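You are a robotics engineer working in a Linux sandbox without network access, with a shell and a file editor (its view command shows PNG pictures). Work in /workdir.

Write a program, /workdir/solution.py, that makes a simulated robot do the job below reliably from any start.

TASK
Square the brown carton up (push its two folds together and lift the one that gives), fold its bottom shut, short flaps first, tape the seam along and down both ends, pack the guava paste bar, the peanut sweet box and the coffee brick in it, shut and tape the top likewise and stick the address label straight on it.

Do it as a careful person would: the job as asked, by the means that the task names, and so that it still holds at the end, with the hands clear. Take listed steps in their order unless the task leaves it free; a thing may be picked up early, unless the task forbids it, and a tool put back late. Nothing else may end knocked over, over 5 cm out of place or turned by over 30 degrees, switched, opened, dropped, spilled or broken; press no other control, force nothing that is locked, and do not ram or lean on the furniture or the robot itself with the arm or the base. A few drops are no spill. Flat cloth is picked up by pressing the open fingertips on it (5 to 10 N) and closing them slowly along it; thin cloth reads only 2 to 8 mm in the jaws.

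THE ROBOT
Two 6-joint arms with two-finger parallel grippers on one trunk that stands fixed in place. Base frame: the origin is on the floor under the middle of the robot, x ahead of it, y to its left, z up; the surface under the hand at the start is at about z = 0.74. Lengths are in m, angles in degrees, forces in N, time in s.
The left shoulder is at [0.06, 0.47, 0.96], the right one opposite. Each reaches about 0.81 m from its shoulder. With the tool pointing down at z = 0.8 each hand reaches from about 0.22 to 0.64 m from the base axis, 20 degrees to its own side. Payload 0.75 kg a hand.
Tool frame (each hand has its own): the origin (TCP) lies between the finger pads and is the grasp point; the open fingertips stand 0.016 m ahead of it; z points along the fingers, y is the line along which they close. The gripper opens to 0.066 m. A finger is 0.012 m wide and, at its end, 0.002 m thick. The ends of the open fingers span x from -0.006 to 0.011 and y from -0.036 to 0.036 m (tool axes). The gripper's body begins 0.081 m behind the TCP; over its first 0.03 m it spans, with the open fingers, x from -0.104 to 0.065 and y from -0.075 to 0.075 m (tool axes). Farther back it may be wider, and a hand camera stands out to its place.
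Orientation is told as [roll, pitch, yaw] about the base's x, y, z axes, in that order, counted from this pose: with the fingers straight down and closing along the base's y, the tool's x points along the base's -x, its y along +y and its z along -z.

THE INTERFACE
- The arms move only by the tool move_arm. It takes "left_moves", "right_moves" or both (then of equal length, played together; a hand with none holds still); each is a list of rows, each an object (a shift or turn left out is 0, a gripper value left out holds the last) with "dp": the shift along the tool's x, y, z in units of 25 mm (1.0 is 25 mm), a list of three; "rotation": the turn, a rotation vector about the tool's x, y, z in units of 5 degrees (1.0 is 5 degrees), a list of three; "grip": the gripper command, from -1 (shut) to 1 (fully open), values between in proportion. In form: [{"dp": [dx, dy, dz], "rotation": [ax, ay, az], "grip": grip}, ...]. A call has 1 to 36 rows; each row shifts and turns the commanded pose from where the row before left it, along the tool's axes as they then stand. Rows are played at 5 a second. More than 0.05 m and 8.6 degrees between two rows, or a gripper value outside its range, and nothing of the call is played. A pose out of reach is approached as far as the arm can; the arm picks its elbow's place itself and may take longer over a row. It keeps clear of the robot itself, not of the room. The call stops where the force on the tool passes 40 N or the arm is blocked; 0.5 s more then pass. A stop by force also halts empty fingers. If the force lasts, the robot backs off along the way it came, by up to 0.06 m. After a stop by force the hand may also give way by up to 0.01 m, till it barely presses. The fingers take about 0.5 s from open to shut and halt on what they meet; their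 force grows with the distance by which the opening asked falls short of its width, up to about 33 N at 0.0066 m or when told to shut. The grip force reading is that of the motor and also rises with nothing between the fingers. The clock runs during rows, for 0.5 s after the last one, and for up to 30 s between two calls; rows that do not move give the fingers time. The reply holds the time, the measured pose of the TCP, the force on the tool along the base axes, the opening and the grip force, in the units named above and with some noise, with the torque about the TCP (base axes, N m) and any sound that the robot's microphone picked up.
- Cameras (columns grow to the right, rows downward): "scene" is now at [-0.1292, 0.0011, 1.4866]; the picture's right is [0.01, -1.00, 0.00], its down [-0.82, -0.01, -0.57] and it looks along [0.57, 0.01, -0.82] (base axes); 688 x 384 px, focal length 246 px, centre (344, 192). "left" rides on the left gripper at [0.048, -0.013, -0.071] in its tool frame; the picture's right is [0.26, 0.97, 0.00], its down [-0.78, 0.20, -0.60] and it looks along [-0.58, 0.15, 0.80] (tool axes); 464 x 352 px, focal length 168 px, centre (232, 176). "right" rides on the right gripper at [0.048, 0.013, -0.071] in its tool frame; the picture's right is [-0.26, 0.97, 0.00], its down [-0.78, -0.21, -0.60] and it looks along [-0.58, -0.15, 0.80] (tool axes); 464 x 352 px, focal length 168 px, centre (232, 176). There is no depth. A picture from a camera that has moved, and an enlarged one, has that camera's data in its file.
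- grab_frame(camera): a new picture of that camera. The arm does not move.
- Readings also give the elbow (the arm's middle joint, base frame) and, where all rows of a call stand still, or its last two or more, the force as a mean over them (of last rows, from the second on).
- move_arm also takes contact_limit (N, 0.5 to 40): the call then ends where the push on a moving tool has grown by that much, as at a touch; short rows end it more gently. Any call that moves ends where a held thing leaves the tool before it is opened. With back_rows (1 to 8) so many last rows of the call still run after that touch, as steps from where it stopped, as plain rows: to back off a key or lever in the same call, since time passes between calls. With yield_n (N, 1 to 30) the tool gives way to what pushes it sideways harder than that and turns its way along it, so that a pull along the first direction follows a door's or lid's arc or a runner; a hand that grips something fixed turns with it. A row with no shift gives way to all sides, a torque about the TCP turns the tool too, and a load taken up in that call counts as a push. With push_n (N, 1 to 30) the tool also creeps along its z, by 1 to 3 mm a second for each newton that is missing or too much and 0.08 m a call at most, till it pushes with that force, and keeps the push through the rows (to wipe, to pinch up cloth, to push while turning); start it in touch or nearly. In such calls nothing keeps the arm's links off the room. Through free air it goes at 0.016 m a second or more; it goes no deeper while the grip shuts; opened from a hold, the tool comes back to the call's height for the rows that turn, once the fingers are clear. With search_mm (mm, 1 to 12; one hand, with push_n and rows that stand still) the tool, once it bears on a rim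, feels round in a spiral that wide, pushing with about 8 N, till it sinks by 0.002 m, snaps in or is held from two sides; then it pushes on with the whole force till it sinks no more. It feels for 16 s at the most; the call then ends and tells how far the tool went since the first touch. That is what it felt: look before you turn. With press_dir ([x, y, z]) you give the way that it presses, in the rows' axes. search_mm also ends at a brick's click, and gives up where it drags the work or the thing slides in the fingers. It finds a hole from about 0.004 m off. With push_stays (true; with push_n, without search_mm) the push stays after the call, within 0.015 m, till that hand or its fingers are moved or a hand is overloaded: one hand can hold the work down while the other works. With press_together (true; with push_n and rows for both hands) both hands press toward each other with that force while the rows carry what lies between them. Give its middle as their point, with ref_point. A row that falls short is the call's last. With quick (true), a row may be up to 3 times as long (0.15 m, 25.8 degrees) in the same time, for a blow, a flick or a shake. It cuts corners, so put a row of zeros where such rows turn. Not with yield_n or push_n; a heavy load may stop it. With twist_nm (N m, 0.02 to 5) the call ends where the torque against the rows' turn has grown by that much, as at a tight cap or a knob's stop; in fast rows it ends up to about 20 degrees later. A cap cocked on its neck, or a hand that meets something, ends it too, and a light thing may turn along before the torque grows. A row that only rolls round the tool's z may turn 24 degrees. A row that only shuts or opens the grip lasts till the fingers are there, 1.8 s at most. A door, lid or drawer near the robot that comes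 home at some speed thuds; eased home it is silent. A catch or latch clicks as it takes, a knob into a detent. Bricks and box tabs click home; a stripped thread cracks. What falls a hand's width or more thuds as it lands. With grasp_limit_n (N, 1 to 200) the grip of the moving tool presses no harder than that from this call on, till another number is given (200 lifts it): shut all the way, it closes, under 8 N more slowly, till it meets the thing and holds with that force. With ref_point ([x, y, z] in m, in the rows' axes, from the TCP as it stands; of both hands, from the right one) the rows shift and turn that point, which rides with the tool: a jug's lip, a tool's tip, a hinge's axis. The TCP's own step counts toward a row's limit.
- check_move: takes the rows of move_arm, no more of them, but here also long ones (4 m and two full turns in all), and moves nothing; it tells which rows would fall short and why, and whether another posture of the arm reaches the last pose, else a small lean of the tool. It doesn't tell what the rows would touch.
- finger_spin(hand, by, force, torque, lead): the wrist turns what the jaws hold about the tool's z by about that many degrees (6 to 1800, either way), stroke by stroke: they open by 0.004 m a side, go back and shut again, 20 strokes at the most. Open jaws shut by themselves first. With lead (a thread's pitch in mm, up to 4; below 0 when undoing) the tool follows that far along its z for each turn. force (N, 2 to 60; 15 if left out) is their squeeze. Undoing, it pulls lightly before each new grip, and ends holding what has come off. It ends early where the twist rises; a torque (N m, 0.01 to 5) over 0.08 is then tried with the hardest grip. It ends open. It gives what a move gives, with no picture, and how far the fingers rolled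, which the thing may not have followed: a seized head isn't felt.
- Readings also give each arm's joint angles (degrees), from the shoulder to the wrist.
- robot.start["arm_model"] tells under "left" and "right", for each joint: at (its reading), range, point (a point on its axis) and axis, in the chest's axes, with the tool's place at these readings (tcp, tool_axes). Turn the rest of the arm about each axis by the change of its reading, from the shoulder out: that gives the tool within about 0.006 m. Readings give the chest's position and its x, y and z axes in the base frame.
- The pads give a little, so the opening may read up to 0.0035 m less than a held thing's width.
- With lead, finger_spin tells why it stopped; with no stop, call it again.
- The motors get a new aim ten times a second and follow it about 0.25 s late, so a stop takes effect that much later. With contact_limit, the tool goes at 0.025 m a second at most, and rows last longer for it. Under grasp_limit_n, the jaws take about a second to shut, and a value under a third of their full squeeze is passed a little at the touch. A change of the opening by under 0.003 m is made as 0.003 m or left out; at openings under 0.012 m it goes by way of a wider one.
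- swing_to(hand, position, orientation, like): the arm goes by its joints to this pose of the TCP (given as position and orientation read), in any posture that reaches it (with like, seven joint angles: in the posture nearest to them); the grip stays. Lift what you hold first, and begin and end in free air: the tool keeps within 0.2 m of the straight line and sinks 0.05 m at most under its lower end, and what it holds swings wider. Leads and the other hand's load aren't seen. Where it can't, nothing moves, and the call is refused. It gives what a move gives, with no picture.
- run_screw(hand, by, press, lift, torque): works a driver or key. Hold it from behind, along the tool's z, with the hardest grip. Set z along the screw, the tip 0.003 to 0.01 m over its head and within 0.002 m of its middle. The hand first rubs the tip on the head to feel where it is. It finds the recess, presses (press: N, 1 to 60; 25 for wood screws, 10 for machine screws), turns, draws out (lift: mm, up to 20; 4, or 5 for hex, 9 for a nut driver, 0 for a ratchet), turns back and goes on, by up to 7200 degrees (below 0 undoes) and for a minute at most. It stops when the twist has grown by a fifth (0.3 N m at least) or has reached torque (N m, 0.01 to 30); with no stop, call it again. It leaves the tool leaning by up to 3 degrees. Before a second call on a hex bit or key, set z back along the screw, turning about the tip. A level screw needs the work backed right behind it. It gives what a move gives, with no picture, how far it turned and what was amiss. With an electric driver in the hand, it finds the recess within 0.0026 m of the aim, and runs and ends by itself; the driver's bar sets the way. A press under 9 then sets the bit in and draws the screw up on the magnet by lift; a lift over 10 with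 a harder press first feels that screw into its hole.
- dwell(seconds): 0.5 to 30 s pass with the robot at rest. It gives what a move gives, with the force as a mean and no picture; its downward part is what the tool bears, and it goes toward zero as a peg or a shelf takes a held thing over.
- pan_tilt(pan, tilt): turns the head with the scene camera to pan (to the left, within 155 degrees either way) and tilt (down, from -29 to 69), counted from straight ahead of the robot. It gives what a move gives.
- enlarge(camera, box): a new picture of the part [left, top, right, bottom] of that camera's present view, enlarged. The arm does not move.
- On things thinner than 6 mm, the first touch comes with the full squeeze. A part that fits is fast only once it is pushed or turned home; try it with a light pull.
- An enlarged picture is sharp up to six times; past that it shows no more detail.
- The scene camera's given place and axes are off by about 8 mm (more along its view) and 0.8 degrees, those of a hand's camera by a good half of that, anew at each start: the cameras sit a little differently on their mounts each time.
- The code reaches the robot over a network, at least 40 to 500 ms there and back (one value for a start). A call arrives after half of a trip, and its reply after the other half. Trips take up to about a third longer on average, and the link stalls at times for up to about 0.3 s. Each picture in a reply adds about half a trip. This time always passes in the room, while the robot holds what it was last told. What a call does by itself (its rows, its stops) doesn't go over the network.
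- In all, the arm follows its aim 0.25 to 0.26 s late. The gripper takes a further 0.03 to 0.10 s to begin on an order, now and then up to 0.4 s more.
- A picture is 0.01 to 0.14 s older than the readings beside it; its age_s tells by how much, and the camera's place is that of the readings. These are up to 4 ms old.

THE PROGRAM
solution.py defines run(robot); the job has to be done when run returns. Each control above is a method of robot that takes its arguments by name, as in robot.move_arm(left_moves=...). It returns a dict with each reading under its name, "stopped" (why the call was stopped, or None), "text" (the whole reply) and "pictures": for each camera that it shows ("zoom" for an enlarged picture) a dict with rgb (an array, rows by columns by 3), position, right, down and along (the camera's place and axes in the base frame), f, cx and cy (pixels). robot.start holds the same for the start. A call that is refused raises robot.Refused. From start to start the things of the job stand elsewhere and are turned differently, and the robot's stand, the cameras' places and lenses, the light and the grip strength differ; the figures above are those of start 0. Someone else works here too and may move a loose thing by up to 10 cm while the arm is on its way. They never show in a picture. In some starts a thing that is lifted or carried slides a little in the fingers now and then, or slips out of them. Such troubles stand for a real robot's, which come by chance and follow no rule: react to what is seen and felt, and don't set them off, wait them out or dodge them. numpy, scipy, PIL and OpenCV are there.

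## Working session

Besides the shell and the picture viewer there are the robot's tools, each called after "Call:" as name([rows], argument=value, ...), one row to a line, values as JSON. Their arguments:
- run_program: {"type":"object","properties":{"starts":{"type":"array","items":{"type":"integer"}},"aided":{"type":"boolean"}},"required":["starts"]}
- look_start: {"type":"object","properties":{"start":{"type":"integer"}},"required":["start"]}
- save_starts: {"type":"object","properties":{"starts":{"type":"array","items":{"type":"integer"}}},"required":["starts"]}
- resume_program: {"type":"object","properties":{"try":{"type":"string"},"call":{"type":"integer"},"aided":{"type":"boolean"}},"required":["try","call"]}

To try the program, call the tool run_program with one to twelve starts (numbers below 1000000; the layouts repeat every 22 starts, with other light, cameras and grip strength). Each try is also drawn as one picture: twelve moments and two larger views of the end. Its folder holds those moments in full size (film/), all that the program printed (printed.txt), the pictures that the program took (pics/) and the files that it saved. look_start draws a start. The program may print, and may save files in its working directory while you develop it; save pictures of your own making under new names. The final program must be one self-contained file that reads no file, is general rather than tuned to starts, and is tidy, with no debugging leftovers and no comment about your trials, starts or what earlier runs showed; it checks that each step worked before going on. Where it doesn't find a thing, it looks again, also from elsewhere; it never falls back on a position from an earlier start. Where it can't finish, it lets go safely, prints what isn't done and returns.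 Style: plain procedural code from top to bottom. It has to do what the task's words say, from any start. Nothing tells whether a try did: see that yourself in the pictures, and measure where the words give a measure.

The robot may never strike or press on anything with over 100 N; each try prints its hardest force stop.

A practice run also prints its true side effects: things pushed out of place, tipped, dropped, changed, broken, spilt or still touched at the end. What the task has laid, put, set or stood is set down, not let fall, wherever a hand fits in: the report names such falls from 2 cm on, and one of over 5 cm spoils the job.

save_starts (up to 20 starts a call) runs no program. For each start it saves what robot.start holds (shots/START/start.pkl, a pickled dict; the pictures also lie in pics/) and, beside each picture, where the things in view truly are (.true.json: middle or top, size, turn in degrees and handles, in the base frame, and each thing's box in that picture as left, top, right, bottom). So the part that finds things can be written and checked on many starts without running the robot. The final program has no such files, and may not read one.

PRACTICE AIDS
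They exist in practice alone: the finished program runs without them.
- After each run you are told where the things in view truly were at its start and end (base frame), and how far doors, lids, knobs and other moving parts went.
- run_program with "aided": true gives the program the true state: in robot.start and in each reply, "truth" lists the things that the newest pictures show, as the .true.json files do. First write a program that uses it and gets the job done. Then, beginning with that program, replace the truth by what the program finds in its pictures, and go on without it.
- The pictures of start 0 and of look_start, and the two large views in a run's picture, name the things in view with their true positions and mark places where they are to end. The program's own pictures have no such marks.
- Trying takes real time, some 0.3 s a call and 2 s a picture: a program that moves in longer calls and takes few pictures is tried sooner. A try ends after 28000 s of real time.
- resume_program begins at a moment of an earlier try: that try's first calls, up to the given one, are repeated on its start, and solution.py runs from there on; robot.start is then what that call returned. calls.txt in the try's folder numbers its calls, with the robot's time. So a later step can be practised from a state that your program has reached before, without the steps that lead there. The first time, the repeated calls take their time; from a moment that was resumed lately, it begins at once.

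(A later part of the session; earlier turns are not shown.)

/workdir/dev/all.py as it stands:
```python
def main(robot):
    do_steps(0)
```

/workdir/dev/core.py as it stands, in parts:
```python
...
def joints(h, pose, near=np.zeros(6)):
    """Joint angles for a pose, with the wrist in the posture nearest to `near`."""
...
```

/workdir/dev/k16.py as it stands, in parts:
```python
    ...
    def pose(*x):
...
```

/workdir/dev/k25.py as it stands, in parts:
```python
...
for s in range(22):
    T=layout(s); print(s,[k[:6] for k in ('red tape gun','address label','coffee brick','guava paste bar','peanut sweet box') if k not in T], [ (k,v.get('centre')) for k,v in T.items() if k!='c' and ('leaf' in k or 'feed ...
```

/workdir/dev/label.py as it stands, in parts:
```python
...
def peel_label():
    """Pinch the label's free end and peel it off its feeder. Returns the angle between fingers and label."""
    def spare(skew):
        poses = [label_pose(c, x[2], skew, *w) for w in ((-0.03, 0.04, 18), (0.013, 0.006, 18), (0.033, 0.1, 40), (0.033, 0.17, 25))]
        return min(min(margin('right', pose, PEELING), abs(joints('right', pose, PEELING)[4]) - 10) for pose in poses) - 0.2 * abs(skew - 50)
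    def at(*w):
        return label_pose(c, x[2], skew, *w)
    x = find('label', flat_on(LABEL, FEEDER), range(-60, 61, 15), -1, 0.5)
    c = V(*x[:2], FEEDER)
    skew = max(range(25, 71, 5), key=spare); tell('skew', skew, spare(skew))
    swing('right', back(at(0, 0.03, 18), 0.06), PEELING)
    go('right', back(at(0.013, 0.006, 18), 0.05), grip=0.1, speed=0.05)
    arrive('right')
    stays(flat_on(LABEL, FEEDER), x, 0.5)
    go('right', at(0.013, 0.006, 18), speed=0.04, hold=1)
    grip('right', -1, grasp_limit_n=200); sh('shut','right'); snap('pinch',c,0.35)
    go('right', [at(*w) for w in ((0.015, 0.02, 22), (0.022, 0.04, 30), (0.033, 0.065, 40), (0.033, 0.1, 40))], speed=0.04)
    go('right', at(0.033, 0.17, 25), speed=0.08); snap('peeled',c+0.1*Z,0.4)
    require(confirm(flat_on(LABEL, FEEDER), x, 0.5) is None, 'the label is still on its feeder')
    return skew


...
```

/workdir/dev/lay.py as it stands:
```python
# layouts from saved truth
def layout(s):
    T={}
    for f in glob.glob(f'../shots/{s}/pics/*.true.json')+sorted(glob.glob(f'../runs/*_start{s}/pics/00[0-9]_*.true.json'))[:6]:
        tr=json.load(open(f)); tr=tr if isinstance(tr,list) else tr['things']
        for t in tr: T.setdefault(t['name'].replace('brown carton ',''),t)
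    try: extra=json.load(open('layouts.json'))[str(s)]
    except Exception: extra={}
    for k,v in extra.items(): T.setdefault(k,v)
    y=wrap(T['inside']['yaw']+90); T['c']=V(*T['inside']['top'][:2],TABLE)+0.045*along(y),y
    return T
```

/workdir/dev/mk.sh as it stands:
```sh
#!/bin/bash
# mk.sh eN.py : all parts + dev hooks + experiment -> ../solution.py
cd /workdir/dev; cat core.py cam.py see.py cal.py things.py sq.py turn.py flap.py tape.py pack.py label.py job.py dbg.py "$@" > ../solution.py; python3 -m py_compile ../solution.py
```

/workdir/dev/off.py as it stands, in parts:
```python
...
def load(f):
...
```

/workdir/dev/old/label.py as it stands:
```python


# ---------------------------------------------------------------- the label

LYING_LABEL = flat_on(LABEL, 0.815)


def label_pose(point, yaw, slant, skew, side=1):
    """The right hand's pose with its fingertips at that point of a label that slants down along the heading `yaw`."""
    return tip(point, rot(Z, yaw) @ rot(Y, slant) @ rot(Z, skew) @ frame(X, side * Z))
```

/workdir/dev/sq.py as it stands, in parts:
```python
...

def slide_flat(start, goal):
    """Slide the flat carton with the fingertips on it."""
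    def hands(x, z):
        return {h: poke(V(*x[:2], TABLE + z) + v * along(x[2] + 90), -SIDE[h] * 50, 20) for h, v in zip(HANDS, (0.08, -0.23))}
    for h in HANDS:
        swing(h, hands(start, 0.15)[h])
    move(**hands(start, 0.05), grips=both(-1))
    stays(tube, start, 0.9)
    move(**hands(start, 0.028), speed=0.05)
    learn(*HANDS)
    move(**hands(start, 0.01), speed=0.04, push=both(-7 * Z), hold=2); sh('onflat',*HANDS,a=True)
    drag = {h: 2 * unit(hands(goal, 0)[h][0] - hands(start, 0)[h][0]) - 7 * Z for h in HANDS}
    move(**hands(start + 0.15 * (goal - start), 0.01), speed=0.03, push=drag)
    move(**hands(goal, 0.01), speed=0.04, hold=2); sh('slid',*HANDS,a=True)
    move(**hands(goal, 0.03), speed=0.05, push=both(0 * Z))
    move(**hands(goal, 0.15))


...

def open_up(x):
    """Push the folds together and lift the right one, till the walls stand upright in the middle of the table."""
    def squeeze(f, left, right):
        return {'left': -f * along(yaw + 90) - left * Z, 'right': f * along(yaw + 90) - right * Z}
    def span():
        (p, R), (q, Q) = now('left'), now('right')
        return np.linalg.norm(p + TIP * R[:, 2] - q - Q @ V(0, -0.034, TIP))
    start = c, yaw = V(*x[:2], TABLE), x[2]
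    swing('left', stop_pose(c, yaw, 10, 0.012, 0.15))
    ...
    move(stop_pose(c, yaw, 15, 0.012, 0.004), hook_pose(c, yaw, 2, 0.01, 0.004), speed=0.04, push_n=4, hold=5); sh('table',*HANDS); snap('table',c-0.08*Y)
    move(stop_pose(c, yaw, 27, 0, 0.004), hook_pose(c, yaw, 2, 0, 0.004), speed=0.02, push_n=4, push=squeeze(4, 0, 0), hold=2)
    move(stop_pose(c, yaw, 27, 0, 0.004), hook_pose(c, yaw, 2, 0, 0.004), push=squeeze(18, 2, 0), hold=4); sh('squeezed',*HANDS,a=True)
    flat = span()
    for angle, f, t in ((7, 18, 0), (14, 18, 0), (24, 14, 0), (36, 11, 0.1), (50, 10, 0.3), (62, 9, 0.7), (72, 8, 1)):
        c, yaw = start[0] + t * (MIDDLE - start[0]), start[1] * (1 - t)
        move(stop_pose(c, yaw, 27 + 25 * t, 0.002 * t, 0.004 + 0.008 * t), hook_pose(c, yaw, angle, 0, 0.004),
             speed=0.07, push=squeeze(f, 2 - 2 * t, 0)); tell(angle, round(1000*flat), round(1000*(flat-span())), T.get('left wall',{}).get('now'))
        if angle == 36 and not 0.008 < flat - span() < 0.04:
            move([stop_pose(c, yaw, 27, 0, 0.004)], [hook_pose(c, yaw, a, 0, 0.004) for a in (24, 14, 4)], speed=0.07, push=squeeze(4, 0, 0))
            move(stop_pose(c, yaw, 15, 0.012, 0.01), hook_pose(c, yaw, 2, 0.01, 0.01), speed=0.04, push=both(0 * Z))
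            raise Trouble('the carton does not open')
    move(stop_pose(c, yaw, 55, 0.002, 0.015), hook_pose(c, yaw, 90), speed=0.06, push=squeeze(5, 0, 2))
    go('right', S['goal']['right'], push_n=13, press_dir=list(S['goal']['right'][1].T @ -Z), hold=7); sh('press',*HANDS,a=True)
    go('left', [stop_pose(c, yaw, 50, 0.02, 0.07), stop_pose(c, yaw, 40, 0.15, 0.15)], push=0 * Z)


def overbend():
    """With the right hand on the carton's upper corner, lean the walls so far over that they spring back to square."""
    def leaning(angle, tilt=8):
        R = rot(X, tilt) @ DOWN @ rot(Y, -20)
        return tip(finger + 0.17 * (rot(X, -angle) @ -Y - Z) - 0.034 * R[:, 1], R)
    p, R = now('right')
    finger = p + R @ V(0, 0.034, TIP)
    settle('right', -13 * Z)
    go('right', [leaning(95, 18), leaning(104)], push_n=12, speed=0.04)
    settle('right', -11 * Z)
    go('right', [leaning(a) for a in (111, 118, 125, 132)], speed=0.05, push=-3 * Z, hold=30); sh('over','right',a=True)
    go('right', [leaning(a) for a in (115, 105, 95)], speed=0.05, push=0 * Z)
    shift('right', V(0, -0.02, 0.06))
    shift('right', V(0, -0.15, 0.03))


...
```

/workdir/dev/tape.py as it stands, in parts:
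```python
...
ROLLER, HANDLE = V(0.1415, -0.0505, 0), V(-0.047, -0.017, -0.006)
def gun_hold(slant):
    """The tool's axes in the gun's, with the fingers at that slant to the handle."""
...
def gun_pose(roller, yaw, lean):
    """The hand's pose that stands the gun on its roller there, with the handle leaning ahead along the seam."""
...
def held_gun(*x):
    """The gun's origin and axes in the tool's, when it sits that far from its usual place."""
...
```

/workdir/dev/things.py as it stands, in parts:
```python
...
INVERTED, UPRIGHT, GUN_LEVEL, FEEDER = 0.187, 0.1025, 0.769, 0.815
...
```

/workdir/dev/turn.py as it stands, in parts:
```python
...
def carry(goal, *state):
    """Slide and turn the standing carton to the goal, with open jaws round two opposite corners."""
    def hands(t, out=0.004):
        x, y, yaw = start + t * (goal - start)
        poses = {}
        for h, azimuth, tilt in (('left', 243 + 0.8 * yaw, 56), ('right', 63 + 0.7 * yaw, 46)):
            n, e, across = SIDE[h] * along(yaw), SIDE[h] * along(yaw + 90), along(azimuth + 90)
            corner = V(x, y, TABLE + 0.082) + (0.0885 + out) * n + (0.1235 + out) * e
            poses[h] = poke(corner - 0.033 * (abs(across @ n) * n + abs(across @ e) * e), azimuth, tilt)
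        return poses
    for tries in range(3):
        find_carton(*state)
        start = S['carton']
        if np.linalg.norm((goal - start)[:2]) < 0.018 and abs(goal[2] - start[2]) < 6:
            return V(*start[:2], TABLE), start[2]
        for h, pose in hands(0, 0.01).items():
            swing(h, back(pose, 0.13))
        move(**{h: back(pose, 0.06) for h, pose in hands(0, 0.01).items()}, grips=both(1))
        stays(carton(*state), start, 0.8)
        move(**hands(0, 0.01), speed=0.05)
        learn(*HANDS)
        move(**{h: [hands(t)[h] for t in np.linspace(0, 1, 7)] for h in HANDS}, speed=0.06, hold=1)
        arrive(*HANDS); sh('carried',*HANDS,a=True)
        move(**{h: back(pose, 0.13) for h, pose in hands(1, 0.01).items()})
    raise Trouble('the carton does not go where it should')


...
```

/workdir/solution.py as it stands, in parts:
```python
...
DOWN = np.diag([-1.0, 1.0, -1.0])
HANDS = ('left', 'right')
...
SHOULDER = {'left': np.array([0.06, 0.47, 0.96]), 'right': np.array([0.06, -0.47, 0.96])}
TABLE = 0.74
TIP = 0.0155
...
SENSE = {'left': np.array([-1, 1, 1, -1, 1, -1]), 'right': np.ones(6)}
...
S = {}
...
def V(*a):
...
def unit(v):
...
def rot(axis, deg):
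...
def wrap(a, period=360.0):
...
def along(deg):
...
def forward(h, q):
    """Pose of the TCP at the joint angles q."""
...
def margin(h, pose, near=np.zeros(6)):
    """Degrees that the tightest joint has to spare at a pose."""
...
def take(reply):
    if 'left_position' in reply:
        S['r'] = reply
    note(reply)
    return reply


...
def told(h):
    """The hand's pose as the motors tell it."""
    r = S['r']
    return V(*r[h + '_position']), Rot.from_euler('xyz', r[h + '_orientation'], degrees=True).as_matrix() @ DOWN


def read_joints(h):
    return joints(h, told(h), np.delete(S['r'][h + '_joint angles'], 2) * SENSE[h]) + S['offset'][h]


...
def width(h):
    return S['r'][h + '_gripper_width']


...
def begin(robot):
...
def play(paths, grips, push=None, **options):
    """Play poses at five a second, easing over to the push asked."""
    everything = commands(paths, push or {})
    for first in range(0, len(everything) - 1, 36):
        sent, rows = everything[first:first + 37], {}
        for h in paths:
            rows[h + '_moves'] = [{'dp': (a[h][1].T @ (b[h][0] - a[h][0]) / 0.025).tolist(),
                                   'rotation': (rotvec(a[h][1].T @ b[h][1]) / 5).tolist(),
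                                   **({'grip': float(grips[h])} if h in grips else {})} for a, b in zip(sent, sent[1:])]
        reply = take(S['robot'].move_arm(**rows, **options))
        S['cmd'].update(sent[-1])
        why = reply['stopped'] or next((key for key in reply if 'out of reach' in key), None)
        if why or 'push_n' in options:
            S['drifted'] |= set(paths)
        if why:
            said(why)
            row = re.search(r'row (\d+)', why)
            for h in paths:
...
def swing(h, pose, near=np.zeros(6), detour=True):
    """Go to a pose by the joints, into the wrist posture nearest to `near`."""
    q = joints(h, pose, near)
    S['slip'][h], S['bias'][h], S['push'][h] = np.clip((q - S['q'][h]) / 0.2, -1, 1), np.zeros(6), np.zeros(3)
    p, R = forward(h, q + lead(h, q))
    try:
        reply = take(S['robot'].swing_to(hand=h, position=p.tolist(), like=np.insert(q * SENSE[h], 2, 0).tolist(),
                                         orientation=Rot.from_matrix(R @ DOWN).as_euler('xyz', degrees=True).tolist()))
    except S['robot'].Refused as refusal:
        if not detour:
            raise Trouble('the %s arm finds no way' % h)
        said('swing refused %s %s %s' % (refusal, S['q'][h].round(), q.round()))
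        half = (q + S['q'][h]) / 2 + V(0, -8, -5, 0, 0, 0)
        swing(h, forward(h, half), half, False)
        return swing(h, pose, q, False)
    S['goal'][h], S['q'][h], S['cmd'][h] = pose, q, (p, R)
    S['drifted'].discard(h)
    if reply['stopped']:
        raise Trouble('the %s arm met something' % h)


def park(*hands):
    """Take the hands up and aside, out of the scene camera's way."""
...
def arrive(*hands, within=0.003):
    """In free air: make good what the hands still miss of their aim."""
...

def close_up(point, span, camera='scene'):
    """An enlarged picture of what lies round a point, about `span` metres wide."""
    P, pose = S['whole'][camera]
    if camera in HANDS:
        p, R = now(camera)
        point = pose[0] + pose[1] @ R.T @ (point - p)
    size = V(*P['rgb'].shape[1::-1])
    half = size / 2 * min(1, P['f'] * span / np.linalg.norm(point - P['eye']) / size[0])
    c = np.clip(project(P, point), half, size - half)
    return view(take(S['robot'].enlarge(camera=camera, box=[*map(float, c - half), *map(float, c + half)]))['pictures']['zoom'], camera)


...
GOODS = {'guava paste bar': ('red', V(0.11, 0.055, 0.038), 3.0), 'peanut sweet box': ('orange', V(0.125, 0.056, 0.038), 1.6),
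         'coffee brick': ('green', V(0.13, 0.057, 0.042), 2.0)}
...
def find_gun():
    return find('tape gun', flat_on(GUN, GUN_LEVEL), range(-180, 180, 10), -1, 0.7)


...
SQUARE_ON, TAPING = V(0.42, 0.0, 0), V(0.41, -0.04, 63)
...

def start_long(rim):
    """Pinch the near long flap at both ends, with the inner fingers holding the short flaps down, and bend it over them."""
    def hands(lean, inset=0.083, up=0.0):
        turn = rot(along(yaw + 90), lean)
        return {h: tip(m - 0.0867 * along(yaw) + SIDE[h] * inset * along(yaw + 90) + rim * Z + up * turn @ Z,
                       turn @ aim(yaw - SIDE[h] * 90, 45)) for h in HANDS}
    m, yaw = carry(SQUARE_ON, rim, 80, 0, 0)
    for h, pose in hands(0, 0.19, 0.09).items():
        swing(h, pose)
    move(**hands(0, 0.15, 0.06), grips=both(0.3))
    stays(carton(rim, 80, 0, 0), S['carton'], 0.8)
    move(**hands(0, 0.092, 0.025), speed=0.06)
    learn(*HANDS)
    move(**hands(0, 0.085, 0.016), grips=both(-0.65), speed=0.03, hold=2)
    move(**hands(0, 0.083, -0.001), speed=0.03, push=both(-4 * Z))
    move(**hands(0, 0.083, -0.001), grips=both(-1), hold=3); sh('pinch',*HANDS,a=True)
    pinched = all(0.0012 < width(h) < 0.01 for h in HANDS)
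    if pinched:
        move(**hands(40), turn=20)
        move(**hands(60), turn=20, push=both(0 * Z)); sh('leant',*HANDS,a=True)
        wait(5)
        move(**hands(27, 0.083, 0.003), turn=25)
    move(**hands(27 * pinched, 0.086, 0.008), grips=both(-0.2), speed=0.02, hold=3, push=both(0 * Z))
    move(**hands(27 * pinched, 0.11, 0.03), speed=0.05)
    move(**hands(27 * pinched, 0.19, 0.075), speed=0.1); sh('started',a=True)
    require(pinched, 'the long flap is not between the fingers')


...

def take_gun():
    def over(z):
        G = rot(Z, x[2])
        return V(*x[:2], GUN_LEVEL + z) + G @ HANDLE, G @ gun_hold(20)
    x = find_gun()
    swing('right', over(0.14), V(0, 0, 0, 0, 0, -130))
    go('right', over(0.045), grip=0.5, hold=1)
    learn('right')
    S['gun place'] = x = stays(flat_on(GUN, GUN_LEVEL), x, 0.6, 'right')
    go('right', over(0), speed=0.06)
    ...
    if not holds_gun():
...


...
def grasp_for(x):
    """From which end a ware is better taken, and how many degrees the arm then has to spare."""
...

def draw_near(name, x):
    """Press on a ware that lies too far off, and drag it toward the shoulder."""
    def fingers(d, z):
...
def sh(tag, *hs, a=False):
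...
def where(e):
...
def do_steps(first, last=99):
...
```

```bash
cd /workdir/dev && cat > dry.py <<'E'
# python3 dry.py [first last] [starts...] : dry-run ../solution.py on saved layouts: reach margins and clearances
import sys,pickle,collections,glob,json,traceback
exec(open('/workdir/solution.py').read()); exec(open('lay.py').read())
DRY=True
FINGER=lambda w:[V(x*(0.006+0.23*d),s*(w/2+k*(0.002+0.45*d)),TIP-d) for d in (0,0.015,0.03,0.05,0.07) for x in (-1,1) for s in (-1,1) for k in (0,1)]
BODY=[V(x,y,z) for x in (-0.02,0.02) for y in np.linspace(-0.075,0.075,5) for z in (-0.081,-0.111)]+[V(x,y,z) for x in (-0.11,-0.085,-0.06,0.035,0.065) for y in (-0.022,0.022) for z in (-0.081,-0.13)]+[V(0.03*np.cos(a),0.03*np.sin(a),z) for a in np.arange(6)*1.047 for z in (-0.15,-0.2)]
def boxd(pts,c,R,size):
    d=np.abs((pts-c)@R)-size/2; return (np.linalg.norm(np.maximum(d,0),axis=1)+np.minimum(d.max(1),0)).min()
def obstacles():
    O={}
    for n in GOODS:
        if n in W: O[n[:6]]=(V(*W[n][:2],TABLE+GOODS[n][1][2]/2),rot(Z,W[n][2]),GOODS[n][1])
    if 'gun' in W and not W.get('holding gun'):
        G=rot(Z,W['gun'][2]); c=V(*W['gun'][:2],0.769)
        O['roll']=(c+G@V(0.0355,0.011,0),G,V(0.104,0.058)); O['handle']=(c+G@V(-0.089,-0.017,0),G,V(0.128,0.02,0.03)); O['nose']=(c+G@V(0.11,-0.035,0),G,V(0.09,0.05,0.055))
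    O['feeder']=(V(*W['label'][:2],0.777)+0.026*along(W['label'][2]),rot(Z,W['label'][2]),V(0.118,0.12,0.075))
    if 'leaflet' in W: O['leaflet']=(W['leaflet'],rot(Y,32),V(0.01,0.44,0.31))
    if 'carton' in S and S.get('step',0) in (7,8,9) and any(f.name in('pick','draw_near') for f in traceback.extract_stack()): O['carton']=(V(*S['carton'][:2],TABLE+0.094),rot(Z,S['carton'][2]),V(0.177,0.247,0.188))
    return O
def check_reach(h,pose,q):
    Q[h].append([margin(h,pose,q),*q]); pts=pose[0]+np.array(FINGER(WID[h])+BODY)@pose[1].T
    for n,(c,R,size) in obstacles().items():
        if len(size)==2:
            d=np.stack([np.linalg.norm((pts-c)[:,:2],axis=1)-size[0]/2,np.abs((pts-c)[:,2])-size[1]/2],1); d=(np.linalg.norm(np.maximum(d,0),axis=1)+np.minimum(d.max(1),0)).min()
        else: d=boxd(pts,c,R,size)
        C[h,n]=min(C.get((h,n),1),d)
    C[h,'table']=min(C.get((h,'table'),1),pts[len(pts)-len(BODY):,2].min()-TABLE)
def caller():
    f=[f for f in traceback.extract_stack() if f.name not in ('play','move','go','shift','move_arm','grip','swing','swing_to','glide','press','roll','clamped','carried','caller','park','report')][-1]; return f
def report(kind=''):
    f=caller(); out=[]
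    for h,L in Q.items():
        L=np.array(L); i=L[:,0].argmin(); j=np.abs(np.diff(L[:,4])).max() if len(L)>1 else 0
        if L[i,0]<LIM or j>25: out.append('%s m=%.0f q=%s dq4=%.0f'%(h[0],L[i,0],L[i,1:].round().astype(int),j))
    for (h,n),d in C.items():
        if d<GAP and not (f.name in('pick','draw_near','place') and n==W.get('item','')[:6]) and not (f.name in ('take_gun','lay_gun') and n=='handle'): out.append('%s-%s %.0f'%(h[0],n,1000*d))
    if out: OUT.append('%s:%d%s %s'%(f.name,f.lineno,kind,' | '.join(out)))
    Q.clear(); C.clear()
class Fake:
    start=pickle.load(open('/workdir/shots/5/start.pkl','rb'))
    class Refused(Exception): pass
    def reply(s):
        r=dict(S['r']); r['stopped']=None; r.pop('truth',None)
        for h in HANDS:
            p,R=S['goal'][h]; r[h+'_position']=list(p); r[h+'_orientation']=list(Rot.from_matrix(R@DOWN).as_euler('xyz',degrees=True)); r[h+'_joint angles']=list(np.insert(S['q'][h]*SENSE[h],2,0)); r[h+'_gripper_width']=WID[h]
        return r
    def move_arm(s,**k):
        f=caller()
        for h in HANDS:
            g=k.get(h+'_moves',[{}])[-1].get('grip')
            if g is not None:
                WID[h]=0.033*(g+1)
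                if g==-1: WID[h]={'pick':0.055,'take_gun':0.02,'start_long':0.003}.get(f.name,0)
                if f.name=='take_gun' and g==-1: W['holding gun']=1
                if f.name=='pick' and g==-1: W.pop(W['item'])
        report()
        if f.name=='lay_gun' and WID['right']>0.04: W['holding gun']=0
        return s.reply()
    def swing_to(s,hand,position,orientation,like):
        q=np.delete(like,2)*SENSE[hand]; S['q'][hand]=q; S['goal'][hand]=forward(hand,q); check_reach(hand,S['goal'][hand],q); report('(swing)'); return s.reply()
    def __getattr__(s,n): return lambda **k: s.reply()
Q=collections.defaultdict(list); C={}; LIM=3; GAP=0.004
for n in ('sh','snap','arrive','picture','learn','tell','see_gun','require','close_up','print','say'): globals()[n]=lambda *a,**k:None
def find(what,*a):
    if what in GOODS: W['item']=what
    return W[{'tape gun':'gun','carton':'tube'}.get(what,what)].copy()
def stays(shape,x,*a): return x
def confirm(shape,x,*a): return x
def find_carton(*a): return V(*S['carton'][:2],TABLE),S['carton'][2]
def tape_shows(*a): return 1
def wrapped(name,after):
    old=globals()[name]
    def new(*a): r=old(*a); after(*a); return r
    globals()[name]=new
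wrapped('slide_flat',lambda a,b:(OUT.append('slide %s -> %s'%(a.round(3),b.round(3))),W.update(tube=b)))
wrapped('overbend',lambda:W.update(tube=V(0.42,0,0,90)))
wrapped('draw_near',lambda n,x:(W.update({n:V(*(SHOULDER['left'][:2]+0.52*unit(x[:2]-SHOULDER['left'][:2])),x[2])}),OUT.append('drawn %s spare %.0f'%(n[:6],grasp_for(W[n])[0]))))
src=open('turn.py').read(); exec(compile(src.replace("        arrive(*HANDS); sh('carried'","        S['carton']=goal; sh('carried'"),'turn','exec'))
src=open('sq.py').read(); exec(src[src.index('def open_up'):src.index('def overbend')].replace('angle == 36 and','False and'))
STEPS=[(w,globals()[f.__name__],*a) for w,f,*a in STEPS]
args=list(map(int,sys.argv[1:])); first,last=args[:2] or (1,99); common=collections.Counter(); ALL={}
for s in args[2:] or range(22):
    T0=layout(s); OUT=[]; WID={h:0.066 for h in HANDS}
    W={n:V(*T0[n]['centre'][:2],T0[n]['yaw']) for n in GOODS}; g=T0.get('red tape gun',{'centre':(0.45,-0.33),'yaw':0}); W['gun']=V(*g['centre'][:2],g['yaw']); l=T0['address label']; W['label']=V(*l['centre'][:2],wrap(l['yaw']+90,180)); W['tube']=V(*T0['c'][0][:2],T0['c'][1])
    if abs(T0['leaflet']['centre'][1])<0.2: W['leaflet']=V(*T0['leaflet']['centre'])
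    S.clear(); begin(Fake()); park(*HANDS); S['carton']=SQUARE_ON if first<11 else TAPING
    try: do_steps(first,last)
    except Exception as e: OUT.append('ERR %r %s'%(e,where(e)))
    ALL[s]=OUT; common.update(set(OUT))
print=builtins.print
print('COMMON',*[o for o,n in common.items() if n>len(ALL)/2],sep='\n  ')
for s,OUT in ALL.items(): print(s,' ;; '.join(dict.fromkeys(o for o in OUT if common[o]<=len(ALL)/2)))
E
time python3 dry.py 1 99 5 0 2>&1 | cut -c1-900
```

```text
<string>:233: UserWarning: Gimbal lock detected. Setting third angle to zero since it is not possible to uniquely determine all angles.
COMMON
  lay_gun:1074 r-table -6
  lay_gun:1075 r-table 1
  lay_gun:1072 r-table -6
5 drawn coffee spare 20
0 slide [0.45 0.11 0.  ] -> [0.435 0.12  5.   ] ;; peel_label:1292 r m=2 q=[ -22   19  117 -100  -66  170] dq4=3
real	0m6.541s
user	0m6.611s
sys	0m0.060s
```

```bash
cd /workdir/dev && python3 dry.py 1 99 2>/dev/null | cut -c1-700
```

```text
COMMON
  lay_gun:1075 r-table 1
  lay_gun:1072 r-table -6
  lay_gun:1074 r-table -6
0 slide [0.45 0.11 0.  ] -> [0.435 0.12  5.   ] ;; peel_label:1292 r m=2 q=[ -22   19  117 -100  -66  170] dq4=3
1 slide [0.5  0.06 0.  ] -> [0.495 0.07  0.   ] ;; open_up:15 r-roll 4 ;; drawn coffee spare 25 ;; peel_label:1292 r m=-6 q=[ -26   29  101 -105  -70  178] dq4=2 ;; peel_label:1293 r m=-3 q=[ -26   27  102 -104  -70  175] dq4=2
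2 drawn guava  spare 22 ;; drawn coffee spare 28
3 
4 slide [ 0.434  0.142 -4.   ] -> [ 0.405  0.122 -5.   ] ;; peel_label:1292 r m=2 q=[ -22   19  117 -100  -66  170] dq4=3
5 drawn coffee spare 20
6 slide [0.462 0.108 8.   ] -> [ 0.45   0.118 10.   ] ;; peel_label:1292 r m=-1 q=[ -27   26  106 -109  -75  173] dq4=2 ;; peel_label:1293 r m=1 q=[ -27   24  107 -108  -75  171] dq4=2
7 slide [0.451 0.095 7.   ] -> [ 0.435  0.125 10.   ]
8 
9 slide [0.488 0.082 1.   ] -> [  0.465   0.102 -10.   ]
10 slide [ 0.367  0.119 26.   ] -> [ 0.375  0.129 10.   ] ;; open_up:13 r-roll 4 ;; open_up:15 r-roll -0 ;; open_up:16 r-roll 0 ;; stand:22 r-roll 3 ;; stand:24 r-roll 3 ;; stand:25 r-roll 3 ;; peel_label:1292 r m=-8 q=[ -19   29   99 -102  -64  180] dq4=3 ;; peel_label:1293 r m=-5 q=[ -19   28  100 -100  -65  177] dq4=2
11 slide [ 0.438  0.095 -9.   ] -> [ 0.375  0.095 -5.   ] ;; open_up:21 l-guava  3 | l-peanut -3 ;; peel_label:1292 r m=-9 q=[-15  29 101 -93 -53 181] dq4=4 ;; peel_label:1293 r m=-6 q=[-15  27 102 -91 -53 178] dq4=2
12 slide [  0.463   0.124 -25.   ] -> [  0.45    0.114 -10.   ] ;; drawn coffee spare 22
13 slide [0.45 0.11 0.  ] -> [0.45 0.12 5.  ] ;; peel_label:1292 r m=2 q=[ -22   19  117 -100  -66  170] dq4=3
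14 
15 slide [0.45 0.11 0.  ] -> [0.39 0.12 5.  ] ;; open_up:21 l-peanut -3 ;; peel_label:1292 r m=2 q=[ -22   19  117 -100  -66  170] dq4=3
16 slide [ 0.44   0.136 14.   ] -> [ 0.435  0.136 10.   ] ;; drawn guava  spare 21
17 slide [ 0.443  0.033 13.   ] -> [0.435 0.053 0.   ] ;; open_up:15 r-handle 2 ;; drawn coffee spare 28 ;; peel_label:1292 r m=-2 q=[-14  25 108 -74 -37 174] dq4=5 ;; peel_label:1293 r m=2 q=[-14  23 108 -71 -37 170] dq4=2
18 slide [ 0.424  0.057 -2.   ] -> [ 0.42   0.067 -5.   ] ;; open_up:21 l-guava  2 ;; drawn coffee spare 27
19 slide [0.484 0.077 0.   ] -> [0.48  0.087 0.   ] ;; open_up:21 l-guava  2 ;; take_gun:1048(swing) r m=0 q=[  18    9  112   -3   39 -172] dq4=0 ;; take_gun:1049 r m=1 q=[  18   12  115   -4   33 -171] dq4=1 ;; take_gun:1058 r m=-0 q=[  18    6  110   -3   44 -172] dq4=1 ;; lay_gun:1068 r m=8 q=[  20   18  135 -164   21  -10] dq4=55 ;; lay_gun:1072 r m=3 q=[  20   31  134 -169   32   -4] dq4=0 | r-table -6 ;; lay_gun:1074 r m=3 q=[  20   31  134 -169   32   -4] dq4=0 | r-table -6 ;; lay_gun:1075 r m=3 q=[  20   29  135 -169   32   -4] dq4=0 | r-table 1 ;; peel_label:1292 r m=-11 q=[ -26   36   87 -109  -74  183] dq4=2 ;; peel_label:1293 r m=-9 q=[ -26   34   88 -107  -74  181] dq4=2
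20 slide [0.45 0.11 0.  ] -> [  0.375   0.1   -10.   ] ;; open_up:21 l-peanut 2 ;; peel_label:1292 r m=2 q=[ -22   19  117 -100  -66  170] dq4=3
21 slide [0.5  0.06 0.  ] -> [0.495 0.07  0.   ] ;; open_up:15 r-roll 4 ;; drawn coffee spare 22 ;; peel_label:1292 r m=-6 q=[ -26   29  101 -105  -70  178] dq4=2 ;; peel_label:1293 r m=-3 q=[ -26   27  102 -104  -70  175] dq4=2
```

```bash
cd /workdir/dev && sed -i 's/(0.022, 0.04, 30), (0.033, 0.065, 40), (0.033, 0.1, 40))\], speed/(0.022, 0.04, 27), (0.033, 0.065, 28), (0.033, 0.1, 28))], speed/; s/(0.013, 0.006, 18), (0.033, 0.1, 40)/(0.013, 0.006, 18), (0.033, 0.1, 28)/' label.py && cat > k26.py <<'E'
exec(open('off.py').read()); exec(open('lay.py').read()); exec(open('tape.py').read())
for s in range(22):
    T=layout(s); g=T.get('red tape gun'); l=T['address label']
    if g:
        G=rot(Z,g['yaw']); p=V(*g['centre'][:2],0.769)+G@HANDLE
        print(s,np.round(g['centre'][:2],2),round(g['yaw']),joints('right',(p,G@gun_hold(20)),V(0,0,0,0,0,-130)).round(),joints('right',(p,G@gun_hold(47)),V(0,0,0,0,0,-130)).round(),joints('right',(p+0.2*Z,G@gun_hold(47)),V(0,0,0,0,0,-130)).round())
S['gun']=held_gun(*np.zeros(6))[0]+held_gun(*np.zeros(6))[1]@ROLLER,held_gun(*np.zeros(6))[1]
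for w in ((-0.18,0.02,10),(-0.12,0.035,30),(0.13,-0.04,52)):
  for rim in (INVERTED,UPRIGHT): print(w,joints('right',gun_pose(V(0.41,-0.04,TABLE+rim+w[1])+w[0]*along(153),63,w[2]),V(0,0,0,0,0,-130)).round())
E
python3 k26.py
```

```text
0 [ 0.45 -0.28] 2 [  32.   24.  127.  -39.   16. -113.] [  41.   29.  139.   48.  -38. -192.] [ 41.  -9. 133. -61.  32. -94.]
2 [ 0.43 -0.26] -5 [ 39.  24. 125. -42.  21. -98.] [  50.   30.  135.   69.  -40. -199.] [ 50.  -6. 129. -61.  43. -84.]
3 [ 0.56 -0.3 ] 4 [  20.   33.  107.  -15.   22. -151.] [  24.   34.  123.   34.  -26. -197.] [  24.    3.  118.  -48.   20. -119.]
4 [ 0.45 -0.28] 2 [  32.   24.  127.  -39.   16. -113.] [  41.   29.  139.   48.  -38. -192.] [ 41.  -9. 133. -61.  32. -94.]
5 [ 0.5  -0.31] -5 [  26.   27.  120.  -33.   19. -120.] [  34.   31.  133.   52.  -35. -198.] [ 34.  -4. 127. -61.  32. -95.]
6 [ 0.48 -0.27] -11 [  34.   29.  115.  -34.   25. -105.] [  44.   33.  126.   77.  -38. -209.] [ 44.   2. 120. -59.  44. -85.]
7 [ 0.5  -0.26] -5 [  33.   30.  113.  -31.   24. -115.] [  41.   33.  126.   67.  -35. -207.] [ 41.   2. 120. -60.  38. -91.]
8 [ 0.5  -0.26] 1 [  30.   29.  114.  -27.   21. -127.] [  37.   32.  128.   53.  -33. -202.] [ 37.  -0. 122. -59.  30. -98.]
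9 [ 0.51 -0.28] 10 [  25.   29.  116.  -18.   17. -149.] [  29.   31.  131.   28.  -31. -191.] [  29.   -3.  126.  -50.   18. -118.]
10 [ 0.38 -0.27] -6 [ 44.  20. 135. -52.  19. -81.] [  58.   28.  142.   72.  -44. -192.] [ 58. -12. 136. -59.  50. -78.]
11 [ 0.43 -0.28] 2 [  34.   21.  131.  -46.   14. -105.] [  43.   28.  143.   48.  -41. -189.] [ 43. -13. 137. -61.  33. -92.]
13 [ 0.45 -0.28] 2 [  32.   24.  127.  -39.   16. -113.] [  41.   29.  139.   48.  -38. -192.] [ 41.  -9. 133. -61.  32. -94.]
14 [ 0.59 -0.27] -6 [  25.   39.   93.  -20.   32. -134.] [  31.   39.  109.   72.  -27. -223.] [  31.   13.  104.  -53.   33. -105.]
15 [ 0.45 -0.28] 2 [  32.   24.  127.  -39.   16. -113.] [  41.   29.  139.   48.  -38. -192.] [ 41.  -9. 133. -61.  32. -94.]
16 [ 0.52 -0.26] 5 [  29.   31.  110.  -22.   21. -137.] [  34.   33.  126.   46.  -30. -201.] [  34.    2.  120.  -56.   25. -106.]
17 [ 0.54 -0.3 ] -8 [  26.   32.  109.  -27.   25. -123.] [  33.   34.  123.   64.  -32. -209.] [ 33.   4. 118. -58.  34. -96.]
18 [ 0.48 -0.31] 6 [  23.   25.  123.  -25.   14. -139.] [  28.   29.  138.   29.  -35. -188.] [  28.   -8.  132.  -55.   20. -111.]
19 [ 0.51 -0.32] 12 [  18.   28.  118.   -8.   15. -166.] [  20.   30.  134.   11.  -31. -184.] [  20.   -5.  128.  -30.   11. -146.]
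20 [ 0.45 -0.28] 2 [  32.   24.  127.  -39.   16. -113.] [  41.   29.  139.   48.  -38. -192.] [ 41.  -9. 133. -61.  32. -94.]
(-0.18, 0.02, 10) [ 30.  32.  38.  17.  69. -38.]
(-0.18, 0.02, 10) [ 30.  28.  62.  20.  50. -45.]
(-0.12, 0.035, 30) [ 50.  13.  72. -16.  47. -20.]
(-0.12, 0.035, 30) [ 50.  13.  87. -22.  32. -12.]
(0.13, -0.04, 52) [ 95.  28.  76. -67.  68.  34.]
(0.13, -0.04, 52) [ 95.  34.  83. -72.  63.  47.]
```

```bash
cd /workdir/dev && ./mk.sh all.py && python3 dry.py 14 15 2>/dev/null | grep peel | cut -c1-200; cat > last.sh <<'E'
#!/bin/bash
# last.sh [n]: tail of the logs of the n newest runs
for d in $(ls -d /workdir/runs/*/ | sort | tail -${1:-1}); do echo "== $d $(ls $d | grep '^s[0-9].*png' | sed 's/.png//' | tr '\n' ' ')"; tail -n ${2:-12} $d/log.txt | cut -c1-${3:-190}; done; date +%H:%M
E
```

```text
(no output)
```

Call:
run_program(starts=[5,3,8], aided=true)

```text
start 5: the program ran to its end; ended at 206 s after 138 calls; force stops 0; side effects: none; picture: runs/101_start5/film.png
truly, at the start (base frame, m): brown carton middle [0.386, 0.149, 0.742], turned -90.0 degrees; guava paste bar middle [0.328, 0.419, 0.759], turned 126.0 degrees; brown carton inside top [0.342, 0.149, 0.828], turned -90.0 degrees; peanut sweet box middle [0.555, 0.333, 0.759], turned -58.0 degrees; coffee brick middle [0.679, 0.294, 0.761], turned -110.0 degrees; address label middle [0.41, -0.486, 0.815], turned -89.0 degrees; brown carton left wall middle [0.386, 0.184, 0.749], turned to 2.0 degrees (shut 90.0, open 0.0); brown carton left top flap middle [0.476, 0.185, 0.749], turned to 0.0 degrees (shut 90.0, open 0.0); brown carton left bottom flap middle [0.296, 0.184, 0.749], turned to 0.0 degrees (shut 90.0, open 0.0); brown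 carton back bottom flap middle [0.293, -0.021, 0.752], turned to 0.0 degrees (shut 90.0, open 0.0); brown carton front top flap middle [0.48, 0.149, 0.742], turned to 0.0 degrees (shut 90.0, open 0.0); brown carton back wall middle [0.387, -0.021, 0.752], turned to 178.0 degrees (shut 90.0, open 0.0); brown carton front bottom flap middle [0.293, 0.148, 0.742], turned to 0.0 degrees (shut 90.0, open 0.0); brown carton back top flap middle [0.481, -0.02, 0.752], turned to 0.0 degrees (shut 90.0, open 0.0)
truly, at the end (base frame, m): brown carton middle [0.398, -0.093, 0.876], turned -55.0 degrees; guava paste bar middle [0.328, 0.419, 0.759], turned 126.0 degrees; peanut sweet box middle [0.555, 0.333, 0.759], turned -58.0 degrees; coffee brick middle [0.679, 0.294, 0.761], turned -110.0 degrees; address label middle [0.41, -0.486, 0.815], turned -89.0 degrees; brown carton back wall middle [0.542, 0.005, 0.876], turned to 90.8 degrees (shut 90.0, open 0.0); brown carton left wall middle [0.4, 0.056, 0.876], turned to 89.2 degrees (shut 90.0, open 0.0); brown carton left top flap middle [0.4, 0.056, 0.787], turned to 0.0 degrees (shut 90.0, open 0.0); brown carton left bottom flap middle [0.424, 0.02, 0.926], turned to 85.9 degrees (shut 90.0, open 0.0); brown carton back bottom flap middle [0.542, 0.005, 0.97], turned to 0.0 degrees (shut 90.0, open 0.0); brown carton front top flap middle [0.398, -0.093, 0.783], turned to 0.3 degrees (shut 90.0, open 0.0); brown carton front bottom flap middle [0.414, -0.082, 0.966], turned to 26.9 degrees (shut 90.0, open 0.0); brown carton right bottom flap middle [0.515, -0.109, 0.928], turned to 83.3 degrees (shut 90.0, open 0.0); brown carton right top flap middle [0.54, -0.144, 0.787], turned to -0.1 degrees (shut 90.0, open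 0.0); red tape gun middle [0.495, -0.309, 0.769], turned -5.0 degrees; label feeder middle [0.436, -0.485, 0.777], turned -89.0 degrees
truly, parts that move: brown carton left wall turns from 90 (shut) to 0 (open) degrees: 2 at the start, 2 to 135 on the way, 89.2 at the end; brown carton left top flap turns from 90 (shut) to 0 (open) degrees: 0 at the start, 0 to 0 on the way, 0 at the end; brown carton left bottom flap turns from 90 (shut) to 0 (open) degrees: 0 at the start, 0 to 140.7 on the way, 85.9 at the end; brown carton back bottom flap turns from 90 (shut) to 0 (open) degrees: 0 at the start, 0 to 0.2 on the way, 0 at the end; brown carton front top flap turns from 90 (shut) to 0 (open) degrees: 0 at the start, -1.3 to 1.5 on the way, 0.3 at the end; brown carton back wall turns from 90 (shut) to 0 (open) degrees: 178 at the start, 45 to 178 on the way, 90.8 at the end; brown carton front bottom flap turns from 90 (shut) to 0 (open) degrees: 0 at the start, 0 to 53.3 on the way, 26.9 at the end; brown carton back top flap turns from 90 (shut) to 0 (open) degrees: 0 at the start, -1.7 to 0.7 on the way, 0 at the end
TROUBLE #137 206s a move was cut short (left hand out of reach, approached as far as the arm can) | fold_long:976 carry:866
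ABORT step 4 SystemExit('trouble')

start 3: the program ran to its end; ended at 351 s after 200 calls; force stops 0; side effects: none; picture: runs/101_start3/film.png
truly, at the start (base frame, m): brown carton middle [0.436, 0.11, 0.742], turned -96.0 degrees; guava paste bar middle [0.385, 0.406, 0.759], turned 57.0 degrees; brown carton inside top [0.391, 0.114, 0.828], turned -96.0 degrees; peanut sweet box middle [0.532, 0.4, 0.759], turned -79.0 degrees; coffee brick middle [0.676, 0.302, 0.761], turned 1.0 degrees; address label middle [0.487, -0.466, 0.815], turned -85.0 degrees; brown carton back bottom flap middle [0.325, -0.05, 0.752], turned to 0.0 degrees (shut 90.0, open 0.0); brown carton back wall middle [0.418, -0.059, 0.752], turned to 178.0 degrees (shut 90.0, open 0.0); brown carton front bottom flap middle [0.342, 0.119, 0.742], turned to 0.0 degrees (shut 90.0, open 0.0); brown carton back top flap middle [0.512, -0.069, 0.752], turned to 0.0 degrees (shut 90.0, open 0.0); brown carton left bottom flap middle [0.35, 0.154, 0.749], turned to 0.0 degrees (shut 90.0, open 0.0); brown carton left wall middle [0.439, 0.145, 0.749], turned to 2.0 degrees (shut 90.0, open 0.0); brown carton front top flap middle [0.529, 0.1, 0.742], turned to 0.0 degrees (shut 90.0, open 0.0); brown carton left top flap middle [0.529, 0.135, 0.749], turned to 0.0 degrees (shut 90.0, open 0.0); red tape gun middle [0.556, -0.304, 0.769], turned 4.0 degrees
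truly, at the end (base frame, m): brown carton middle [0.37, -0.118, 0.876], turned -22.0 degrees; guava paste bar middle [0.385, 0.406, 0.759], turned 57.0 degrees; brown carton inside top [0.402, -0.037, 0.921], turned -22.0 degrees; peanut sweet box middle [0.532, 0.4, 0.759], turned -79.0 degrees; coffee brick middle [0.676, 0.302, 0.761], turned 1.0 degrees; address label middle [0.487, -0.466, 0.815], turned -85.0 degrees; brown carton right wall middle [0.518, -0.084, 0.876], turned to 87.8 degrees (shut 90.0, open 0.0); red tape gun middle [0.556, -0.304, 0.769], turned 4.0 degrees; brown carton left wall middle [0.292, 0.007, 0.876], turned to 87.8 degrees (shut 90.0, open 0.0); brown carton right bottom flap middle [0.479, -0.066, 0.927], turned to 84.9 degrees (shut 90.0, open 0.0); brown carton front bottom flap middle [0.382, -0.089, 0.957], turned to 46.1 degrees (shut 90.0, open 0.0); brown carton left bottom flap middle [0.332, -0.011, 0.924], turned to 88.8 degrees (shut 90.0, open 0.0); brown carton back wall middle [0.441, 0.041, 0.876], turned to 92.2 degrees (shut 90.0, open 0.0); brown carton back bottom flap middle [0.44, 0.04, 0.97], turned to 0.7 degrees (shut 90.0, open 0.0); brown carton left top flap middle [0.292, 0.007, 0.787], turned to 0.0 degrees (shut 90.0, open 0.0); brown carton right top flap middle [0.518, -0.084, 0.787], turned to -0.0 degrees (shut 90.0, open 0.0)
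truly, parts that move: brown carton back bottom flap turns from 90 (shut) to 0 (open) degrees: 0 at the start, -0.1 to 13.3 on the way, 0.7 at the end; brown carton back wall turns from 90 (shut) to 0 (open) degrees: 178 at the start, 45 to 178 on the way, 92.2 at the end; brown carton front bottom flap turns from 90 (shut) to 0 (open) degrees: 0 at the start, 0 to 81.3 on the way, 46.1 at the end; brown carton back top flap turns from 90 (shut) to 0 (open) degrees: 0 at the start, -0.9 to 0.8 on the way, 0.6 at the end; brown carton left bottom flap turns from 90 (shut) to 0 (open) degrees: 0 at the start, 0 to 140.8 on the way, 88.8 at the end; brown carton left wall turns from 90 (shut) to 0 (open) degrees: 2 at the start, 2 to 135 on the way, 87.8 at the end; brown carton front top flap turns from 90 (shut) to 0 (open) degrees: 0 at the start, -1.2 to 8 on the way, -0.5 at the end; brown carton left top flap turns from 90 (shut) to 0 (open) degrees: 0 at the start, 0 to 0 on the way, 0 at the end
TROUBLE #138 245s something was moved while the hand was on its way | fold_long:976 carry:867 stays:676
TROUBLE #199 350s the carton does not go where it should | tape:1160 carry:873
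ABORT step 5 SystemExit('trouble')

start 8: the program ran to its end; ended at 90 s after 73 calls; force stops 1, the hardest at 40 N; side effects: yd carton right is still touched; yd carton left is still touched; picture: runs/101_start8/film.png
truly, at the start (base frame, m): guava paste bar middle [0.333, 0.36, 0.759], turned 71.0 degrees; brown carton inside top [0.431, 0.159, 0.828], turned -94.0 degrees; peanut sweet box middle [0.588, 0.356, 0.759], turned 13.0 degrees; coffee brick middle [0.45, 0.427, 0.761], turned -115.0 degrees; address label middle [0.508, -0.48, 0.815], turned -55.0 degrees; brown carton back bottom flap middle [0.369, -0.007, 0.752], turned to 0.0 degrees (shut 90.0, open 0.0); brown carton back wall middle [0.462, -0.014, 0.752], turned to 178.0 degrees (shut 90.0, open 0.0); brown carton left bottom flap middle [0.388, 0.197, 0.749], turned to 0.0 degrees (shut 90.0, open 0.0); brown carton back top flap middle [0.556, -0.021, 0.752], turned to 0.0 degrees (shut 90.0, open 0.0); brown carton left wall middle [0.478, 0.19, 0.749], turned to 2.0 degrees (shut 90.0, open 0.0); brown carton front bottom flap middle [0.382, 0.162, 0.742], turned to 0.0 degrees (shut 90.0, open 0.0); red tape gun middle [0.503, -0.261, 0.769], turned 1.0 degrees; brown carton left top flap middle [0.567, 0.184, 0.749], turned to 0.0 degrees (shut 90.0, open 0.0)
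truly, at the end (base frame, m): brown carton middle [0.406, 0.03, 0.746], turned -82.0 degrees; guava paste bar middle [0.333, 0.36, 0.759], turned 71.0 degrees; peanut sweet box middle [0.588, 0.356, 0.759], turned 13.0 degrees; coffee brick middle [0.45, 0.427, 0.761], turned -115.0 degrees; address label middle [0.508, -0.48, 0.815], turned -55.0 degrees; brown carton left wall middle [0.389, 0.131, 0.833], turned to 77.7 degrees (shut 90.0, open 0.0); brown carton right wall middle [0.422, -0.11, 0.829], turned to 77.7 degrees (shut 90.0, open 0.0); brown carton back wall middle [0.405, -0.009, 0.915], turned to 102.3 degrees (shut 90.0, open 0.0); brown carton left top flap middle [0.478, 0.143, 0.837], turned to 0.0 degrees (shut 90.0, open 0.0); brown carton right top flap middle [0.512, -0.098, 0.831], turned to -0.1 degrees (shut 90.0, open 0.0); brown carton back top flap middle [0.498, 0.003, 0.919], turned to 0.0 degrees (shut 90.0, open 0.0); brown carton right bottom flap middle [0.333, -0.123, 0.825], turned to -0.0 degrees (shut 90.0, open 0.0); brown carton left bottom flap middle [0.3, 0.119, 0.83], turned to -0.0 degrees (shut 90.0, open 0.0); brown carton back bottom flap middle [0.313, -0.022, 0.912], turned to 0.0 degrees (shut 90.0, open 0.0); brown carton front top flap middle [0.499, 0.043, 0.75], turned to 1.1 degrees (shut 90.0, open 0.0); brown carton front bottom flap middle [0.313, 0.017, 0.744], turned to 1.4 degrees (shut 90.0, open 0.0)
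truly, parts that move: brown carton back bottom flap turns from 90 (shut) to 0 (open) degrees: 0 at the start, 0 to 0 on the way, 0 at the end; brown carton back wall turns from 90 (shut) to 0 (open) degrees: 178 at the start, 99.1 to 178 on the way, 102.3 at the end; brown carton left bottom flap turns from 90 (shut) to 0 (open) degrees: 0 at the start, 0 to 0 on the way, -0 at the end; brown carton back top flap turns from 90 (shut) to 0 (open) degrees: 0 at the start, 0 to 0 on the way, 0 at the end; brown carton left wall turns from 90 (shut) to 0 (open) degrees: 2 at the start, 2 to 80.9 on the way, 77.7 at the end; brown carton front bottom flap turns from 90 (shut) to 0 (open) degrees: 0 at the start, 0 to 3.2 on the way, 1.4 at the end; brown carton left top flap turns from 90 (shut) to 0 (open) degrees: 0 at the start, 0 to 0 on the way, 0 at the end; brown carton front top flap turns from 90 (shut) to 0 (open) degrees: 0 at the start, 0 to 3.5 on the way, 1.1 at the end
TROUBLE #72 90s a move was cut short (stopped in row 3 (left hand): the force on the tool passed its limit at 40 N (the readings are from after the stop)) | erect:1342 square:808 open_up:788
ABORT step 1 SystemExit('trouble')
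```

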